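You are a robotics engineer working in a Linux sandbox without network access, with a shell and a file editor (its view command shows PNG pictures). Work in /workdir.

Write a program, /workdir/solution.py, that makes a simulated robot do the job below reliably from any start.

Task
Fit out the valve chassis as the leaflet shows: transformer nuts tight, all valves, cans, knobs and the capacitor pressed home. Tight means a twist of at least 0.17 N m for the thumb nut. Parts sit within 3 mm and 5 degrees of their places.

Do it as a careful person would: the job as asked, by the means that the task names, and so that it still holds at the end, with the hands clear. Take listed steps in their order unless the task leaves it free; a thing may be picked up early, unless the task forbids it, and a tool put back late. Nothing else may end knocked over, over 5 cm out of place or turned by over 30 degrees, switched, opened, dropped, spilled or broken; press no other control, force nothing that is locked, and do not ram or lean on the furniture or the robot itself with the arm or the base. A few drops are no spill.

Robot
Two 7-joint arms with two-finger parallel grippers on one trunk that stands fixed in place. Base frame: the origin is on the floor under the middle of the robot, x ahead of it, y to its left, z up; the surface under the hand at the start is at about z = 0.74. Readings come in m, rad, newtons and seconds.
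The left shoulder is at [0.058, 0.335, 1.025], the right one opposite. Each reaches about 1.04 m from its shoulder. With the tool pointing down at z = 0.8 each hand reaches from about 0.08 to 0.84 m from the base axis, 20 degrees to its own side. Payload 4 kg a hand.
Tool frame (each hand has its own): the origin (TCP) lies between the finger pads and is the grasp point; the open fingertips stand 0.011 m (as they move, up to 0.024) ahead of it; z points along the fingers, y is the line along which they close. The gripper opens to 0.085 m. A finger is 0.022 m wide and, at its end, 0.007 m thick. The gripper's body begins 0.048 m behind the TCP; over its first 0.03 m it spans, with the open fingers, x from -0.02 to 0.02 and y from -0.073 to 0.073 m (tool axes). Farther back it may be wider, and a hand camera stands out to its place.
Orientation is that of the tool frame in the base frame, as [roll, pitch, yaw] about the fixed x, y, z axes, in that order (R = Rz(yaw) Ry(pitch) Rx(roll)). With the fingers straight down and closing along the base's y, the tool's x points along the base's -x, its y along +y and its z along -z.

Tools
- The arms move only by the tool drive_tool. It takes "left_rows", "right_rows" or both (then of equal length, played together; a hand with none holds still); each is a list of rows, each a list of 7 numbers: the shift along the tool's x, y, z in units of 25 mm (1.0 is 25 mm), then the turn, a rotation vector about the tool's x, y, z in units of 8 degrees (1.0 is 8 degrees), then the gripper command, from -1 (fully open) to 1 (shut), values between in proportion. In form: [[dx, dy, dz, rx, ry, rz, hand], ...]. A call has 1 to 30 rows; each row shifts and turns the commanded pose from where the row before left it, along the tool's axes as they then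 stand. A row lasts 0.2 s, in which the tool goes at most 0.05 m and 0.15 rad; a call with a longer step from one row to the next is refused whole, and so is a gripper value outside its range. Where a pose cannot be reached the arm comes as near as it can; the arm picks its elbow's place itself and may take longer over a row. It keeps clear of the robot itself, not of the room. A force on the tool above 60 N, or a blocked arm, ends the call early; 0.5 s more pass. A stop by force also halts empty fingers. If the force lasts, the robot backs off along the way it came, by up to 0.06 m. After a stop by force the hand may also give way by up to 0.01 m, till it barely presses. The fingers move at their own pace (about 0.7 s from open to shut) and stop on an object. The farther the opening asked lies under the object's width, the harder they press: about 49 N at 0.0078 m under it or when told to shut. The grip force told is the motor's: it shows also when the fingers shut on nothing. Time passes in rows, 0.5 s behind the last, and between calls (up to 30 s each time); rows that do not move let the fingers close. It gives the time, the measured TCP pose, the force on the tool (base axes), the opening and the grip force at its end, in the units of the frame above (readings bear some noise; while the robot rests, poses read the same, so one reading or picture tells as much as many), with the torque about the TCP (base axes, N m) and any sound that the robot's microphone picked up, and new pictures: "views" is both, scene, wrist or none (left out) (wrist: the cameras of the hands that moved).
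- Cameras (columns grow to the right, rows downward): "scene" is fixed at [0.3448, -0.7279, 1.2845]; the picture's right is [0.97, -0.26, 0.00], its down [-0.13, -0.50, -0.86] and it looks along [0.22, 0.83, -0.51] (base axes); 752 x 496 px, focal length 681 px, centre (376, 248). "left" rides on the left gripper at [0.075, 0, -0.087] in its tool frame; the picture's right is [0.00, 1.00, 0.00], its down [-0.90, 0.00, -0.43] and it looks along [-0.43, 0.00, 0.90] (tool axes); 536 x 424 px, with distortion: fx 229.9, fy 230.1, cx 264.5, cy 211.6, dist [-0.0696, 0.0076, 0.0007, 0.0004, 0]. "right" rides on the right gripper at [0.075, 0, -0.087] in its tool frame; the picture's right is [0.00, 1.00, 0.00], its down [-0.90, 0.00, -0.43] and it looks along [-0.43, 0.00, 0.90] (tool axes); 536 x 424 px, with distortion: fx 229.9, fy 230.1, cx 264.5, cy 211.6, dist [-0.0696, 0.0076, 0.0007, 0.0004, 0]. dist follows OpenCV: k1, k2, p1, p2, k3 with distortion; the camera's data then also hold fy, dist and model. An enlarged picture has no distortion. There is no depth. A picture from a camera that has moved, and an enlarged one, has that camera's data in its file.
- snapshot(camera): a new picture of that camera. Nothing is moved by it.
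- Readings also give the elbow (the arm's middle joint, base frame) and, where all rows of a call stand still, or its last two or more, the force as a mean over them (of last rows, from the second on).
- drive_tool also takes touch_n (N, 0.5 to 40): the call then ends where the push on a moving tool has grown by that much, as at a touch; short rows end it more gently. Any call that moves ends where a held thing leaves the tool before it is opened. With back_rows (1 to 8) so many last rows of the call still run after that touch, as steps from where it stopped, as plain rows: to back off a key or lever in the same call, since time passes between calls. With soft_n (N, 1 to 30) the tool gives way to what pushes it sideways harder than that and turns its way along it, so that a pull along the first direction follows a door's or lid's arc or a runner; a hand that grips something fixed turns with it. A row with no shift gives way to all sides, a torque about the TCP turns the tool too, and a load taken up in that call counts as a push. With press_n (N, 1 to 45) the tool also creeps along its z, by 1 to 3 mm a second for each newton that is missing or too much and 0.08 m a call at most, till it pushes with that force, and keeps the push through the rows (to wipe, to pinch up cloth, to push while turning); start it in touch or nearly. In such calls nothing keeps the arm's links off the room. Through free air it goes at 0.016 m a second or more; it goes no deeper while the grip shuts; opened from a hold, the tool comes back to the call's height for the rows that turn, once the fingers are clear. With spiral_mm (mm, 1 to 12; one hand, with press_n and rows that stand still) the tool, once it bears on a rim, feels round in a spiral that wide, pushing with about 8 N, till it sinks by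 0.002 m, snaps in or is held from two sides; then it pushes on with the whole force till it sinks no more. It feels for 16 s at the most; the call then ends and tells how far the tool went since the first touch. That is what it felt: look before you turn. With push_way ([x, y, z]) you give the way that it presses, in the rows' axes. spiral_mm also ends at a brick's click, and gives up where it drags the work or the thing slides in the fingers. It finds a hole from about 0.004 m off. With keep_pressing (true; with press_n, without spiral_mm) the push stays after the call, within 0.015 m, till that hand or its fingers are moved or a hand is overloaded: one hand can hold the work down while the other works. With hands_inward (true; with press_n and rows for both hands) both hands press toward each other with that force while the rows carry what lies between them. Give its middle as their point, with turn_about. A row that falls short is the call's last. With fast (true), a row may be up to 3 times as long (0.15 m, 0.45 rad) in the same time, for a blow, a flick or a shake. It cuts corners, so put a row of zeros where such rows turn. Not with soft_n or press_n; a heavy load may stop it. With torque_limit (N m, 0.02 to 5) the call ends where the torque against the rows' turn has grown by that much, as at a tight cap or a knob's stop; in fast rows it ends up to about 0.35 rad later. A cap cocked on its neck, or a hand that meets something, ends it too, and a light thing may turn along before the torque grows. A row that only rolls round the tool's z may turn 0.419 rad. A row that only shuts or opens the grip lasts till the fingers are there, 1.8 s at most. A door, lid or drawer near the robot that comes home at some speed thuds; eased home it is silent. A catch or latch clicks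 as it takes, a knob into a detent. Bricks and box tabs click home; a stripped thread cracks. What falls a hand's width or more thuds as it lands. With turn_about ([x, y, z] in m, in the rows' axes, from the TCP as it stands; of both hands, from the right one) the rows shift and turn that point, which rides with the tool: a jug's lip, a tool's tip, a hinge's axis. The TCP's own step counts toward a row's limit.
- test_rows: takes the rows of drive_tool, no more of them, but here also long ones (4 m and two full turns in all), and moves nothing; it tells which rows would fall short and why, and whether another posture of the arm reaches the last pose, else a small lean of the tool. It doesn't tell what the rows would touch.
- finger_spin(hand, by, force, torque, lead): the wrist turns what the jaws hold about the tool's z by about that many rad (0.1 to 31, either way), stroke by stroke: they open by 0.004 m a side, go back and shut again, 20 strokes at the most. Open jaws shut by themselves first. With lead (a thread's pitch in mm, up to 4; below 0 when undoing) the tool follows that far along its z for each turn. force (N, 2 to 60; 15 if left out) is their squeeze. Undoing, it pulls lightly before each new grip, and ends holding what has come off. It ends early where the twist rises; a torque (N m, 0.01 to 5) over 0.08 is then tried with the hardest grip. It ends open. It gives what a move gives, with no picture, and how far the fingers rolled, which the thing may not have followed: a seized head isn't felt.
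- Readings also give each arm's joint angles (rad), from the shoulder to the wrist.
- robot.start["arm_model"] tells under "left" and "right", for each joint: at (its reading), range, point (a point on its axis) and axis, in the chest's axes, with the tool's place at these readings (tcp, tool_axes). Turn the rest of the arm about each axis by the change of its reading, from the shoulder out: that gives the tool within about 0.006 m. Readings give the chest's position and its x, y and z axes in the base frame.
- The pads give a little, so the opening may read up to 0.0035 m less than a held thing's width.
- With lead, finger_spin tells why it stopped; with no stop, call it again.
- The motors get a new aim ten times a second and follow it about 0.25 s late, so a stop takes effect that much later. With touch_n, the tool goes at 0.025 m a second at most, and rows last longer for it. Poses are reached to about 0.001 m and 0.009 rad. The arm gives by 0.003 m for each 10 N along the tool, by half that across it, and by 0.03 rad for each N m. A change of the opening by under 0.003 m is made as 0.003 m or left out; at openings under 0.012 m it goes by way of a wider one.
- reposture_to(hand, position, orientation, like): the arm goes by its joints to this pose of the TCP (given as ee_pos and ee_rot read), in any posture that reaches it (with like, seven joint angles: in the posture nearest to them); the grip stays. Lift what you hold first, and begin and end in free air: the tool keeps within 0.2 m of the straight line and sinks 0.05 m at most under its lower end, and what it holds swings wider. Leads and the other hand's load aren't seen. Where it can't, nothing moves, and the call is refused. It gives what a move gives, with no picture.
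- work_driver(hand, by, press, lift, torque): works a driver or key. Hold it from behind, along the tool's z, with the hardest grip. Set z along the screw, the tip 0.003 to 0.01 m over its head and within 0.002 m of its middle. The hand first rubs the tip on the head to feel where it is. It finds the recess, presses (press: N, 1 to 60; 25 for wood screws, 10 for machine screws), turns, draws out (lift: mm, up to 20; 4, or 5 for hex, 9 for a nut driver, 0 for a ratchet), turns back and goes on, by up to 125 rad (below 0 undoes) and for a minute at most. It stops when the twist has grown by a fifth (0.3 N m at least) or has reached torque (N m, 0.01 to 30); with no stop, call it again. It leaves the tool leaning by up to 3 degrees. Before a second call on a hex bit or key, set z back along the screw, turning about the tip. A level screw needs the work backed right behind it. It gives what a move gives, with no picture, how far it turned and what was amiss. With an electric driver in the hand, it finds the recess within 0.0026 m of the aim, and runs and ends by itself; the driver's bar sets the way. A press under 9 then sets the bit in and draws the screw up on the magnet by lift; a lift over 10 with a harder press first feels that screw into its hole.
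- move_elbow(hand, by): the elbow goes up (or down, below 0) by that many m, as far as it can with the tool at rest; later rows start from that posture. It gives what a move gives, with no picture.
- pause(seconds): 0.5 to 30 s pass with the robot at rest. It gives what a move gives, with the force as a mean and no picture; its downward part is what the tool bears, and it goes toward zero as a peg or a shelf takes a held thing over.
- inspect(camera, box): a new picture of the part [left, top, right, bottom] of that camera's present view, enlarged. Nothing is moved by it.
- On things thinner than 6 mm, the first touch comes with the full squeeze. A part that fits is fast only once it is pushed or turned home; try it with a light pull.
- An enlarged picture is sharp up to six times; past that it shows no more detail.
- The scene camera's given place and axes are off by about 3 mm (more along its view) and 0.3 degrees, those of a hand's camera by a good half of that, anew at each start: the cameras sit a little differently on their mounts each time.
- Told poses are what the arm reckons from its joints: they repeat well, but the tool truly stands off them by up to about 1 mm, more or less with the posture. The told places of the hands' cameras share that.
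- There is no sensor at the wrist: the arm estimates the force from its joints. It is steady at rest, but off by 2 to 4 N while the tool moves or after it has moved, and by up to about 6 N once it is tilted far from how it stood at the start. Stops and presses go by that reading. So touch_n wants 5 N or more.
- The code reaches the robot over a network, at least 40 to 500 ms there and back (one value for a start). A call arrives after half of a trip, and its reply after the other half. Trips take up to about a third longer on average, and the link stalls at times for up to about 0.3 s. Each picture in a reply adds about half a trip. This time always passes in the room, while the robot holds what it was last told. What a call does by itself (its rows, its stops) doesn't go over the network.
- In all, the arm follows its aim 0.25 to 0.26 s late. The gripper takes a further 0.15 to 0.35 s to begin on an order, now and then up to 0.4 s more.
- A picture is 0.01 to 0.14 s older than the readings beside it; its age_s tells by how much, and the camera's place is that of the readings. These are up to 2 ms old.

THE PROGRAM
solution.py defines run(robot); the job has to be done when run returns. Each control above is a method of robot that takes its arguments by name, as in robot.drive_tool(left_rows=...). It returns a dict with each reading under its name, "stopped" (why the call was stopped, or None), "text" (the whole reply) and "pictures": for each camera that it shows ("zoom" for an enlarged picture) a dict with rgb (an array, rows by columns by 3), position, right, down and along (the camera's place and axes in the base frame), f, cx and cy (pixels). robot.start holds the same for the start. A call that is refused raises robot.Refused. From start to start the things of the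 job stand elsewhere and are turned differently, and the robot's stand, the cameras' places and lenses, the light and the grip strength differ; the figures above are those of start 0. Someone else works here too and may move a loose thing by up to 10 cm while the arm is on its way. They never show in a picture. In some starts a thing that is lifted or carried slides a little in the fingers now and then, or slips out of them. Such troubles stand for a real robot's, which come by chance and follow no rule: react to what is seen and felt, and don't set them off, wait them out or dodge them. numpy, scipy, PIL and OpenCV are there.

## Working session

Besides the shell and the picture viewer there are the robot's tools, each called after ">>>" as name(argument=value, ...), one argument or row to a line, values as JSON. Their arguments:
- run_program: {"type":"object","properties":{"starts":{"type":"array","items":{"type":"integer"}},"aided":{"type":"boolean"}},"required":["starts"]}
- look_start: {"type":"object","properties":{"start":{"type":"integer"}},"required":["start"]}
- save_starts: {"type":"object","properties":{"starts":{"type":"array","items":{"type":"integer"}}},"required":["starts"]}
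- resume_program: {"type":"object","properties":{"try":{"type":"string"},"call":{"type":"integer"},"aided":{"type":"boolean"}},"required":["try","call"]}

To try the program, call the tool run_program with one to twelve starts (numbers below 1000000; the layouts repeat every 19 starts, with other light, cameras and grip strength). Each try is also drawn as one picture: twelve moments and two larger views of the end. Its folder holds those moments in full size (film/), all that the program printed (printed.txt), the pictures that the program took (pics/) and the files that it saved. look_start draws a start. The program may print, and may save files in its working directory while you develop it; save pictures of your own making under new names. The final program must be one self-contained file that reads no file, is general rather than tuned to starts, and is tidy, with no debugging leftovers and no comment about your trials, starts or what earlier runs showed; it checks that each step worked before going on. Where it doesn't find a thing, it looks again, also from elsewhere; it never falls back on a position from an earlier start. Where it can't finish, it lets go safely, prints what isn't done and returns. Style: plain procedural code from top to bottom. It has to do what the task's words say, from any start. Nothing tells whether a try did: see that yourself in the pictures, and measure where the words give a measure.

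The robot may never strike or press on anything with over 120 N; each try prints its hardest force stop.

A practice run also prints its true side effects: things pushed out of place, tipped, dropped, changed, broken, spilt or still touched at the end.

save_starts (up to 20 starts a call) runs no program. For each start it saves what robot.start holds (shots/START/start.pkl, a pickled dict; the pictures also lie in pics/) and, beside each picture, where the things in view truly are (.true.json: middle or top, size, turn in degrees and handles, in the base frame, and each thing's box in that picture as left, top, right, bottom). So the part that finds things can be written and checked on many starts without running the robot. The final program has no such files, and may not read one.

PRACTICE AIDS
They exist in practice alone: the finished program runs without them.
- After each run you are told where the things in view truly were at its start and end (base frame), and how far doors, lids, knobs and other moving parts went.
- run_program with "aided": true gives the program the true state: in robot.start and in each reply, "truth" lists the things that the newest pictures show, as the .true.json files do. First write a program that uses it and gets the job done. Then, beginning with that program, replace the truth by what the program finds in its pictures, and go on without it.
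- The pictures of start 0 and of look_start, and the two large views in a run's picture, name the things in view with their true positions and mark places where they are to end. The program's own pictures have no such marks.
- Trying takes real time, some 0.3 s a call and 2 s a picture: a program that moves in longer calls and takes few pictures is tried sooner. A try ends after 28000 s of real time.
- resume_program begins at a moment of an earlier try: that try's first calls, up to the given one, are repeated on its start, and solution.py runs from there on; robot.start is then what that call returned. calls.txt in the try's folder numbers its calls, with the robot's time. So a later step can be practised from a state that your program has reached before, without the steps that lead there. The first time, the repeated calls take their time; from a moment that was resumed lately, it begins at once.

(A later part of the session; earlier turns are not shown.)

View /workdir/tmp/m.png

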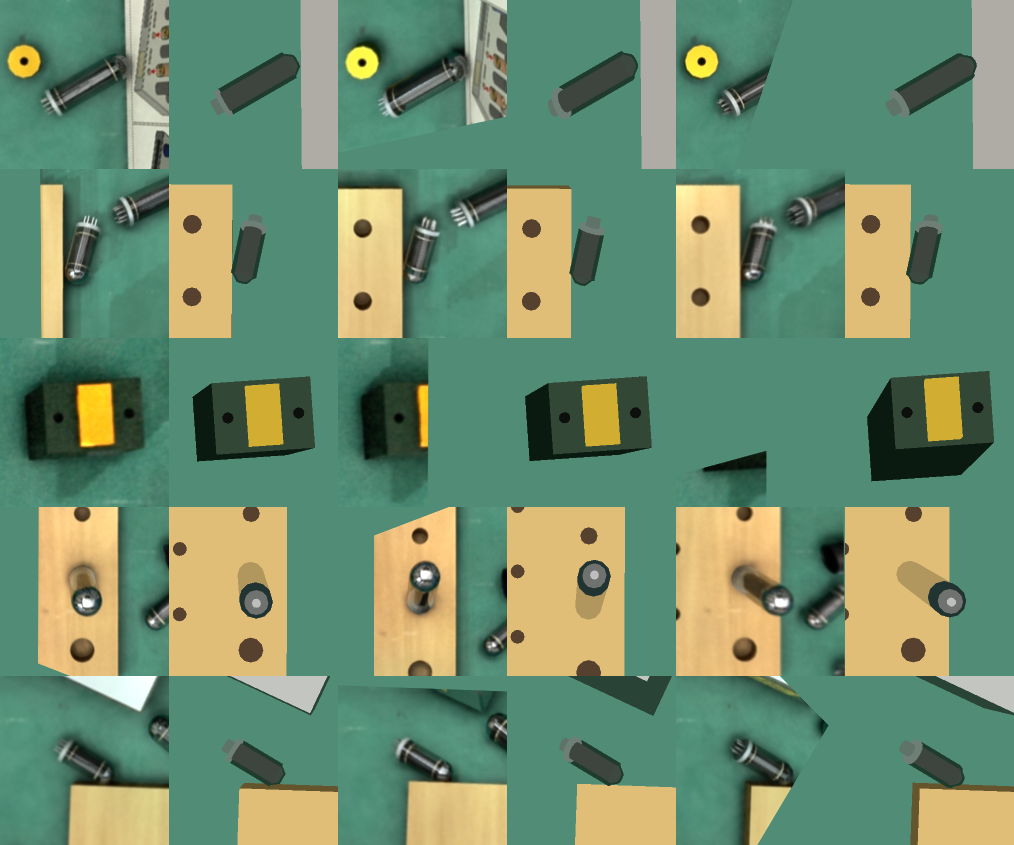

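```bash
cd /workdir && wc -l src/*.py && cat build.sh
```

```text
   78 src/10_head.py
  147 src/15_models.py
  227 src/20_arm.py
  139 src/30_camera.py
  263 src/40_find.py
   88 src/50_look.py
  188 src/60_plan.py
  159 src/70_act.py
   62 src/90_run.py
 1351 total
#!/bin/bash
cd /workdir
if [ -n "$1" ]; then cat $(ls src/*.py | grep -v 90_run) "$@" > solution.py; else cat src/*.py > solution.py; fi
python3 -m py_compile solution.py
```

```bash
cd /workdir && cat src/10_head.py src/15_models.py src/20_arm.py
```

```text
"""Fit out the valve chassis in the leaflet's order."""
from functools import cache
from itertools import islice, product
from types import SimpleNamespace

import cv2
import numpy as np
from scipy.optimize import least_squares
from scipy.spatial.transform import Rotation

HANDS = ("left", "right")
OTHER = {"left": "right", "right": "left"}
SIDE = {"left": 1.0, "right": -1.0}
UP = np.array([0.0, 0.0, 1.0])
TABLE, FAR_EDGE = 0.74, 0.97
FULL_OPEN = 0.085
MAT = np.array([80.0, 140.0, 118.0])
CAMERA_AT = np.array([0.075, 0.0, -0.087])
CAMERA_AXES = np.array([[0.0, -0.903, -0.43], [1.0, 0.0, 0.0], [0.0, -0.43, 0.903]])
PICTURE_SIZE, FOCAL = np.array([536, 424]), 230
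SHOULDER = {hand: np.array([0.058, 0.335 * SIDE[hand], 1.025]) for hand in HANDS}
UPPER_ARM, FOREARM, WRIST_BACK = 0.4208, 0.3143, 0.3095
MAX_STRETCH = 0.732
USUAL_JOINTS = [0.0, 0.5, 0.0, 1.5, 0.0, 1.2, 0.0]
DETOUR = 12.0


class Trouble(Exception):
    """A step did not work out as it should."""


# ---------------------------------------------------------------- geometry

def unit(v):
    v = np.asarray(v, float)
    return v / np.linalg.norm(v)


def turn(vector):
    """Rotation matrix of a rotation vector."""
    x, y, z = vector
    angle = np.sqrt(x * x + y * y + z * z)
    if angle < 1e-12:
        return np.eye(3)
    k = np.array([[0, -z, y], [z, 0, -x], [-y, x, 0]]) / angle
    return np.eye(3) + np.sin(angle) * k + (1 - np.cos(angle)) * k @ k


def turn_vector(matrix):
    return Rotation.from_matrix(matrix).as_rotvec()


def yawed(angle):
    return turn([0.0, 0.0, angle])


def heading(angle):
    return np.array([np.cos(angle), np.sin(angle), 0.0])


def swing(a, b):
    """Rotation vector of the shortest turn from direction a to direction b."""
    axis = np.cross(a, b)
    size = np.linalg.norm(axis)
    return axis * (np.arctan2(size, a @ b) / size) if size > 1e-9 else np.zeros(3)


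def tool_axes(camera_side, pointing):
    """Tool orientation with the fingers along `pointing` and the camera toward `camera_side`."""
    z = unit(pointing)
    x = unit(camera_side - z * (camera_side @ z))
    return np.column_stack([x, np.cross(z, x), z])


def tip_ahead(opening):
    """How far the fingertips stand ahead of the TCP at this opening."""
    return np.sqrt(0.0575 ** 2 - (opening / 2 - 0.0057) ** 2) - 0.033


# ---------------------------------------------------------------- what the things look like (mm, RGB)

def features(rgb):
    """Colours as two hue values and a brightness, all zero on the bench mat."""
    def raw(colour):
        red, green, blue = np.moveaxis(np.asarray(colour, np.float32), -1, 0)
        total = red + green + blue + 30
        return np.stack([10 * (red - green) / total, 10 * (blue - green) / total, np.log(total)], -1)
    return raw(rgb) - raw(MAT)


def band(low, high, radius, colour, at=(0, 0), taper=1.0, glass=False):
    """A round piece of a shape, from `low` to `high` along the shape's axis."""
    angles = np.arange(12) * np.pi / 6
    return prism(low, high, 1.02 * radius * np.column_stack([np.cos(angles), np.sin(angles)]), colour, at, taper, glass)


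def block(low, high, size, colour, at=(0, 0)):
    corners = np.tile([[1, 1], [-1, 1], [-1, -1], [1, -1]], (3, 1))
    return prism(low, high, corners * size / 2, colour, at, 1.0, False)


def prism(low, high, outline, colour, at, taper, glass):
    points = np.vstack([np.column_stack([outline + at, [low] * 12]), np.column_stack([outline * taper + at, [high] * 12])])
    return points, [*features(colour).tolist(), 1.0], glass


def shape(pieces, length, radius=0.0, count=0, pins=0.0, dome=0.0):
    """A kind of thing. Its frame lies at the middle of its length, with z from its base to its top."""
    points = (np.array([piece[0] for piece in pieces]) - [0, 0, length / 2]) / 1000
    return SimpleNamespace(points=points, colours=np.array([piece[1] for piece in pieces]),
                           glass=np.array([piece[2] for piece in pieces]),
                           length=length / 1000, radius=radius / 1000, count=count, pins=pins / 1000, dome=dome / 1000)


def valve(length, radius, count, pins, base, base_colour):
    tint, dome = (31, 59, 47), length - 0.6 * radius
    return shape([band(base, dome, radius, tint, glass=True), band(dome, length, 0.9 * radius, tint, taper=0.5, glass=True),
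                  band(0, 6.5, pins, (95, 115, 105)), band(6.5, base, radius, base_colour),
                  band(base, dome, 0.7 * radius, (62, 68, 62)), band(dome, length - 1.5, 0.75 * radius, (62, 73, 66), taper=0.5)],
                 length, radius, count, pins, dome=radius)


def upright_valve(length, radius):
    return shape([band(0, length - radius, radius, (62, 110, 92), glass=True), band(length - radius, length - 3, radius, (35, 52, 50)),
                  band(length - 3, length - 1, 0.72 * radius, (112, 115, 112)), band(length - 1, length, 0.25 * radius, (190, 190, 190))], length)


def rack(size, holes):
    return shape([block(0, 15, size, (100, 85, 45)), block(15, 15.1, size, WOOD),
                  *[band(15.1, 15.2, radius, (85, 65, 45), (x, y)) for x, y, radius in holes]], 15)


BLACK, YELLOW, CREAM, STEEL = (12, 15, 12), (210, 175, 50), (225, 220, 187), (115, 119, 115)
BRASS, WOOD, ALUMINIUM = (180, 148, 36), (225, 190, 120), (196, 198, 194)
BACKDROPS = np.column_stack([features([MAT, WOOD, ALUMINIUM]), np.zeros(3)])
PLATE, RING_TOP, PLATE_SIZE = 45, 54, (298, 158)
STUDS, SHAFTS, LABELS = ((-108, 0), (-108, 52)), ((20, -57), (100, -57)), ((-14, -60), (66.5, -60))
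SOCKETS = {"capacitor": (16.4, 10.6, (58, 85, 165), [(-108, -54)]),
           "large valve": (16.9, 11.2, (55, 55, 53), [(-38, 52)]),
           "tall valve": (11.9, 7.8, (95, 67, 55), [(20, 52), (70, 52), (120, 52)]),
           "small valve": (10.2, 5.3, (200, 198, 186), [(-40, -2), (40, -2), (120, -2)]),
           "coil can": (13.4, 9.2, (195, 115, 50), [(0, -2), (80, -2)])}
RINGS = [(at, outer, inner, colour) for outer, inner, colour, places in SOCKETS.values() for at in places]
RACK_HOLES = {"small rack": [(-65, 0, 8), (-5, 0, 8), (60, 0, 9.5)],
              "large rack": [(-55, 30, 5.5), (0, 30, 5.5), (55, 30, 5.5), (-85, -30, 10), (-25, -30, 6.8), (30, -30, 6.8), (85, -30, 6.8)]}
LANDMARKS = ([(*at, RING_TOP) for at, *_ in RINGS] + [(*at, PLATE) for at in SHAFTS + LABELS]
             + [(x * PLATE_SIZE[0] / 2, y * PLATE_SIZE[1] / 2, PLATE) for x in (-1, 1) for y in (-1, 1)])
LEAFLET_WIDTH, LEAFLET_SLANT, LEAFLET_LEAN = 0.411, 0.3, np.radians(30)
FLAT_PARTS = ("transformer", "nut", "knob")
USUAL_FIT = {"small valve": 0.72, "tall valve": 0.74, "large valve": 0.73, "screening can": 0.76}
SIZES = {"chassis": (300, 160), "small rack": (190, 60), "large rack": (230, 120), "transformer": (52, 72)}
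SHAPES = {
    "chassis": shape([block(0, PLATE, SIZES["chassis"], (43, 68, 56)), block(PLATE, PLATE + 0.1, PLATE_SIZE, ALUMINIUM),
                      *[block(PLATE + 0.1, PLATE + 0.2, (34, 8), (110, 110, 108), at) for at in LABELS],
                      *[band(PLATE, RING_TOP, outer, colour, at) for at, outer, inner, colour in RINGS],
                      *[band(RING_TOP, RING_TOP + 0.1, inner, (42, 36, 32), at) for at, outer, inner, colour in RINGS],
                      *[band(PLATE, 91, 2.5, STEEL, at) for at in STUDS],
                      *[band(PLATE, 48, 6.5, YELLOW, at) for at in SHAFTS], *[band(48, 60.5, 3, STEEL, at) for at in SHAFTS]], 0),
    "leaflet": shape([(np.array([[x, y, z] for x, z in [(0, 0), (150, 260), (200, 0)] * 4 for y in (-205, 205)]), [*features((175, 172, 165)).tolist(), 1.0], False)], 0),
    "small rack": rack(SIZES["small rack"], RACK_HOLES["small rack"]),
    "large rack": rack(SIZES["large rack"], RACK_HOLES["large rack"]),
    "transformer": shape([block(0.1, 35, SIZES["transformer"], (12, 27, 18)), block(35, 35.1, SIZES["transformer"], (52, 72, 55)),
                          block(35.1, 37, (44, 24), YELLOW),
                          *[band(low, low + 0.1, 3.8, BLACK, (0, y)) for low in (0, 35.1) for y in (-26, 26)]], 37, 26, 1),
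    "nut": shape([band(0.1, 13, 12.8, (95, 90, 30)), band(0, 0.1, 12.8, BRASS), band(13, 13.1, 12.8, BRASS),
                  band(-0.1, 0, 2.8, (40, 35, 15)), band(13.1, 13.2, 2.8, (40, 35, 15))], 13, 12.8, 2),
    "capacitor": shape([band(0, 6.5, 7, (65, 105, 90)), band(6.5, 64.5, 15.5, (29, 63, 130)), band(64.5, 65, 13, (35, 65, 56))],
                       65, 15.5, 1, 8),
    "large valve": valve(89, 15.5, 1, 9, 26, (48, 41, 32)),
    "tall valve": valve(73, 11, 3, 6, 10, (110, 128, 120)),
    "small valve": valve(51, 9.5, 3, 5, 10, (110, 128, 120)),
    "screening can": shape([band(0, 0.1, 11, BLACK), band(0.1, 58, 13, (31, 37, 35)), band(58, 58.9, 7, (130, 140, 132)),
                            band(58.9, 59, 4, BLACK)], 59, 13, 3),
    "coil can": shape([band(0, 6.5, 6, (65, 105, 85)), band(6.5, 54.5, 13, (105, 66, 23)), band(54.5, 56, 3, BLACK)], 56, 13, 2, 7),
    "knob": shape([band(0, 0.1, 3.5, (60, 60, 50)), band(0.1, 16, 12.8, (107, 115, 86)), band(16, 16.9, 12, CREAM),
                   band(16.9, 17, 8, YELLOW)], 17, 12.8, 2),
}
# Seen from above, an upright part's side mirrors what it stands on and its top mirrors the lamps.
UPRIGHT = {kind: upright_valve(1000 * model.length, 1000 * model.radius) for kind, model in SHAPES.items() if model.dome}
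UPRIGHT["screening can"] = shape([band(0, 58, 13, (16, 38, 30), glass=True), band(58, 58.1, 13, (50, 52, 50)),
                                  band(58.1, 58.9, 6.7, (215, 215, 215)), band(58.9, 59, 4.2, (55, 55, 55))], 59)
PARTS = [kind for kind, model in SHAPES.items() if model.count]

# The leaflet's steps: each kind with its places on the chassis and the height of its base there.
LEAFLET = [("transformer", [(-108, 26)], PLATE), ("nut", STUDS, 80),
           *[(kind, SOCKETS[kind][3], 47.5) for kind in ("capacitor", "large valve", "tall valve", "small valve")],
           ("screening can", SOCKETS["small valve"][3], 46.5), ("coil can", SOCKETS["coil can"][3], 47.5), ("knob", SHAFTS, 49)]
STEPS = [(kind, (*at, base + 500 * SHAPES[kind].length)) for kind, places, base in LEAFLET for at in places]


def thing(kind, centre, axes):
    return SimpleNamespace(kind=kind, centre=np.array(centre, float), axes=axes, fit=-1.0)


def spot_on(item, x, y, z):
    """A point given in mm in a thing's frame."""
    return item.centre + np.array([x, y, z]).T @ item.axes.T / 1000


def solids_of(item):
    """A thing as boxes (three half sizes) and cylinders (radius and half length), each with its centre and axes."""
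    model = SHAPES[item.kind]
    if item.kind == "chassis":
        posts = [(at, outer, RING_TOP) for at, outer, *_ in RINGS] + [(at, 2.5, 91) for at in STUDS] + [(at, 3, 60.5) for at in SHAFTS]
        return ([(spot_on(item, 0, 0, PLATE / 2), item.axes, np.array([*SIZES["chassis"], PLATE]) / 2000)]
                + [(spot_on(item, *at, top / 2), item.axes, np.array([radius, top / 2]) / 1000) for at, radius, top in posts])
    if item.kind == "leaflet":
        axes = item.axes @ turn([0, LEAFLET_LEAN, 0])
        return [(item.centre + axes @ [0.15, 0, LEAFLET_SLANT / 2], axes, np.array([0.3, LEAFLET_WIDTH + 0.01, LEAFLET_SLANT]) / 2)]
    if item.kind in SIZES:
        return [(item.centre, item.axes, np.array([*SIZES[item.kind], 1000 * model.length]) / 2000)]
    return [(item.centre, item.axes, np.array([model.radius, model.length / 2]))]


def clearance(points, solids):
    """The least distance of these points from the solids; below 0 inside one."""
    least = 1.0
    for centre, axes, half in solids:
        local = np.abs((points - centre) @ axes)
        if len(half) == 2:
            local = np.column_stack([np.hypot(local[:, 0], local[:, 1]), local[:, 2]])
        beyond = local - half
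        least = min(least, (np.linalg.norm(np.maximum(beyond, 0), axis=1) + np.minimum(beyond.max(1), 0)).min())
    return least


# ---------------------------------------------------------------- arms

def pose_of(job, hand):
    return np.array(job.now[hand + "_ee_pos"]), Rotation.from_euler("xyz", job.now[hand + "_ee_rot"]).as_matrix()


def apart(a, b):
    """The distance and the angle between two poses."""
    return np.linalg.norm(a[0] - b[0]), np.arccos(np.clip((np.trace(a[1].T @ b[1]) - 1) / 2, -1, 1))


def shifted(pose, by):
    return pose[0] + by, pose[1]


def backed_off(pose, distance):
    return shifted(pose, -distance * pose[1][:, 2])


def posture(hand, pose):
    """Stretch, wrist bend, wrist roll and forward tilt of the upper arm at a pose, with the elbow uppermost."""
    reach = pose[0] - WRIST_BACK * pose[1][:, 2] - SHOULDER[hand]
    stretch = np.linalg.norm(reach)
    line, span = reach / stretch, min(max(stretch, 0.12), UPPER_ARM + FOREARM - 1e-4)
    along = (UPPER_ARM ** 2 - FOREARM ** 2 + span ** 2) / (2 * span)
    elbow = along * line + np.sqrt(UPPER_ARM ** 2 - along ** 2) * unit(UP - line * line[2])
    x, y, z = unit(reach - elbow) @ pose[1]
    return stretch, np.arctan2(np.hypot(x, y), z), np.arctan2(-y, x), np.arccos(line[2]) - np.arccos(along / UPPER_ARM)


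def strain(hand, *poses):
    """0 for easy poses, growing toward the arm's limits; above 1 they are not to be used."""
    return max(max(0.0, (stretch - 0.68) / (MAX_STRETCH - 0.68), (0.34 - stretch) / 0.06, (bend - 1.7) / 0.25, (0.7 - bend) / 0.35,
                   (abs(roll) - 2.4) / 0.45, (0.38 - tilt) / 0.2) for stretch, bend, roll, tilt in (posture(hand, pose) for pose in poses))


def within_reach(hand, pose):
    """The pose, drawn in toward the shoulder if the arm would be overstretched."""
    reach = pose[0] - WRIST_BACK * pose[1][:, 2] - SHOULDER[hand]
    share = min(1.0, np.sqrt(MAX_STRETCH ** 2 - reach[2] ** 2) / np.linalg.norm(reach[:2]))
    return shifted(pose, (share - 1) * reach * [1, 1, 0])


@cache
def gripper_points(opening):
    """Points all over the hand at this opening, in the tool frame."""
    gap, tip = 500 * opening, 1000 * tip_ahead(opening)
    boxes = [(-11, 11, gap, gap + 7, tip - 4, tip, 6),
             *[(-11, 11, gap, gap + 10.4 + 0.4 * back, tip - back, tip - back, 7) for back in (7, 13, 20, 27, 34)],
             (-15, 15, gap + 7, gap + 28, tip - 46, tip - 39, 10), (-18, 18, gap + 10, 0.7 * gap + 40, -37, -37, 12),
             (-20, 20, 0, 0.4 * gap + 53, -52, -52, 14), (-20, 20, 0, 73, -75, -75, 14), (-55, 100, 0, 18, -83, -83, 18),
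             (-55, 100, 0, 38, -120, -100, 26), (-45, 80, 0, 48, -170, -140, 32), (-45, 45, 0, 45, -330, -220, 55)]
    points = np.vstack([np.stack(np.meshgrid(*[np.linspace(low, high, int(np.ceil((high - low) / box[6])) + 1)
                                               for low, high in np.reshape(box[:6], (3, 2))]), -1).reshape(-1, 3) for box in boxes])
    return np.vstack([points, points * [1, -1, 1]]) / 1000


def hand_points(pose, opening, hold=None):
    """Points all over the hand, and over what it holds, in the base frame."""
    points = gripper_points(round(opening, 3))
    if hold:
        points = np.vstack([points, hold.centre + SHAPES[hold.kind].points.reshape(-1, 3)[::3] @ hold.axes.T])
    return pose[0] + points @ pose[1].T


def hand_solids(job, hand, pose):
    """A hand at a pose, with what it holds, as solids."""
    boxes = [((0, 0, -5), (15, 500 * job.now[hand + "_width"] + 28, 29)), ((0, 0, -55), (20, 73, 25)),
             ((22, 0, -125), (78, 48, 45)), ((0, 0, -250), (45, 80))]
    solids = [(pose[0] + pose[1] @ centre / 1000, pose[1], np.array(half) / 1000) for centre, half in boxes]
    return solids + (solids_of(carried(job.hold[hand], pose)) if job.hold[hand] else [])


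def obstacles(job, without=None):
    """The solids of all that is known to stand on or round the bench."""
    surroundings = [(np.array([0.6, job.wall + 0.5, 1.0]), np.eye(3), np.array([1.0, 0.5, 1.0])),
                    (np.array([FAR_EDGE + 0.5, 0.0, TABLE]), np.eye(3), np.array([0.5, 1.0, 0.08]))]
    return surroundings + [solid for item in fixtures(job) + job.loose if item is not without for solid in solids_of(item)]


def room_at(solids, poses, opening, hold=None):
    """The least gap between a hand at these poses and the solids or the bench."""
    points = np.vstack([hand_points(pose, opening, hold) for pose in poses])
    return min(clearance(points, solids), points[:, 2].min() - TABLE)


def line_to(start, goal, step=0.045):
    """Poses, a row apart, along a straight line."""
    distance, angle = apart(start, goal)
    spin = turn_vector(goal[1] @ start[1].T)
    count = int(np.ceil(max(distance / step, angle / 0.13, 1)))
    return [(start[0] + (goal[0] - start[0]) * share, turn(spin * share) @ start[1]) for share in np.arange(1, count + 1) / count]


def arc_to(hand, start, goal, roll):
    """Poses, a row apart, with the wrist going straight and rolling, from `roll` on, the way round that it can."""
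    lean = swing(start[1][:, 2], goal[1][:, 2])
    twist = turn_vector((turn(lean) @ start[1]).T @ goal[1])[2]
    wrist, last_wrist = backed_off(start, WRIST_BACK)[0], backed_off(goal, WRIST_BACK)[0]

    def at(share):
        axes = turn(lean * share) @ start[1] @ yawed(twist * share)
        return wrist + (last_wrist - wrist) * share + WRIST_BACK * axes[:, 2], axes

    rolls = np.unwrap([roll] + [posture(hand, at(share))[2] for share in np.linspace(0, 1, 9)])
    twist -= 2 * np.pi * np.round(rolls[-1] / (2 * np.pi))
    fine = [at(share) for share in np.linspace(0, 1, 21)]
    count = int(np.ceil(max(1, *(20 * max(np.divide(apart(a, b), (0.047, 0.14))) for a, b in zip(fine, fine[1:])))))
    return [at(share) for share in np.arange(1, count + 1) / count]


def route(job, hand, goal, other_pose):
    """The lowest way to a pose that keeps the hand and its load clear of everything, the other hand included."""
    start, hold = job.aim[hand], job.hold[hand]
    solids = obstacles(job) + hand_solids(job, OTHER[hand], other_pose)
    opening = max(job.now[hand + "_width"], job.opening[hand])
    roll = SIDE[hand] * job.now[hand + "_joint angles"][6]
    lowest, highest = sorted((start[0][2], goal[0][2]))
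    ways = []
    for back, aside in ((0, 0), (0.08, 0), (0, 0.06), (0.16, 0), (0.08, 0.12)):
        for height in (lowest, *(highest + np.array([0, 0.025, 0.05, 0.08, 0.12]))):
            lifts = [np.array([-back * (pose[0][0] > 0.6), aside * SIDE[hand], max(height - pose[0][2], 0)]) for pose in (start, goal)]
            first, last = (within_reach(hand, shifted(pose, lift)) if lift.any() else pose for pose, lift in zip((start, goal), lifts))
            across = arc_to(hand, first, last, roll)
            path = line_to(start, first) * (first is not start) + across + line_to(last, goal) * (last is not goal)
            checked = [pose for a, b in zip([start] + path, path) for pose in line_to(a, b, 0.024)
                       if min(np.linalg.norm((pose[0] - end[0])[:2]) for end in (start, goal)) > 0.003]
            ways.append((room_at(solids, [first, last] + checked, opening, hold), path))
            if ways[-1][0] > 0.013:
                return path
    return max(ways, key=lambda way: way[0])[1]


def rows_along(start, poses, opening):
    grip = float(np.clip(1 - 2 * opening / FULL_OPEN, -1, 1))
    rows = []
    for (position, axes), (next_position, next_axes) in zip([start] + poses, poses):
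        shift, spin = (next_position - position) @ axes / 0.025, turn_vector(axes.T @ next_axes) / np.radians(8)
        rows.append([*shift.tolist(), *spin.tolist(), grip])
    return rows


def padded(paths):
    count = max(len(poses) for poses in paths.values())
    return {hand: poses + poses[-1:] * (count - len(poses)) for hand, poses in paths.items()}


def drive(job, paths, **options):
    """Run one hand, or both together, through lists of poses. Tells why they stopped early, if they did."""
    paths = padded(paths)
    rows = {hand + "_rows": rows_along(job.aim[hand], poses, job.opening[hand]) for hand, poses in paths.items()}
    for first in range(0, max(map(len, rows.values())), 30):
        job.now = job.robot.drive_tool(**{name: each[first:first + 30] for name, each in rows.items()}, views="none", **options)
        if job.now["stopped"]:
            break
    for hand, poses in paths.items():
        measured = pose_of(job, hand)
        distance, angle = apart(poses[-1], measured)
        trust = 1.0 if job.now["stopped"] or "press_n" in options or distance > 0.0025 or angle > 0.02 else 0.3
        job.aim[hand] = (poses[-1][0] + trust * (measured[0] - poses[-1][0]),
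                         turn(trust * turn_vector(measured[1] @ poses[-1][1].T)) @ poses[-1][1])
    for hand, hold in job.hold.items():
        if hold and (job.now[hand + "_width"] < 0.008 or "left the tool" in (job.now["stopped"] or "")):
            job.hold[hand] = None
            raise Trouble(f"the {hold.kind} slipped out of the fingers")
    return job.now["stopped"]


def glide(job, hand, goal, **options):
    """A short straight move; in small steps where it is to end at a touch."""
    return drive(job, {hand: line_to(job.aim[hand], goal, 0.005 if "touch_n" in options else 0.045)}, **options)


def would_meet(job, paths):
    """Whether the two hands would come close to each other if they went their ways together."""
    left, right = padded(paths).values()
    first, second = paths
    return any(clearance(hand_points(a, FULL_OPEN, job.hold[first]), hand_solids(job, second, b)) < 0.03
               for a, b in zip(left[2:-1], right[2:-1]))


def parked(hand):
    return np.array([0.44, 0.46 * SIDE[hand], 0.98]), tool_axes(heading(0), -UP)


def untangle(job, hand):
    """Bring an arm whose shoulder has swung over back to its usual posture, with the elbow up."""
    swivel, tilt, twist = job.now[hand + "_joint angles"][:3]
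    if tilt < 0 or max(abs(swivel), abs(twist)) > 1.7:
        drive(job, {hand: route(job, hand, shifted(parked(hand), 0.02 * UP), job.aim[OTHER[hand]])})
        job.now = job.robot.reposture_to(hand=hand, position=job.now[hand + "_ee_pos"], orientation=job.now[hand + "_ee_rot"], like=USUAL_JOINTS)
        job.aim[hand] = pose_of(job, hand)


def travel(job, goals):
    """Bring hands to their poses through free air: together, or in the order given where they would meet."""
    for _ in range(3):
        due = [hand for hand, goal in goals.items() if np.max(np.divide(apart(job.aim[hand], goal), (0.004, 0.03))) > 1]
        if not due:
            return
        for hand in due:
            untangle(job, hand)
        others = [job.aim[OTHER[due[0]]], goals[due[0]]]
        paths = {hand: route(job, hand, goals[hand], other) for hand, other in zip(due, others)}
        for group in [{hand: paths[hand]} for hand in due] if len(due) == 2 and would_meet(job, paths) else [paths]:
            if drive(job, group):
                raise Trouble("an arm was stopped on its way")
    if any(apart(job.aim[hand], goal)[0] > 0.01 for hand, goal in goals.items()):
        raise Trouble("an arm did not get where it should")


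def send(job, hand, goal):
    """One hand goes to a pose while the other gets out of its way."""
    travel(job, {OTHER[hand]: parked(OTHER[hand]), hand: goal})


def set_grip(job, hand, opening):
    job.opening[hand] = opening
    drive(job, {hand: [job.aim[hand]]})
    return job.now[hand + "_width"]


def let_go(job, hand, slack):
    job.hold[hand] = None
    set_grip(job, hand, min(job.now[hand + "_width"] + slack, FULL_OPEN))
```

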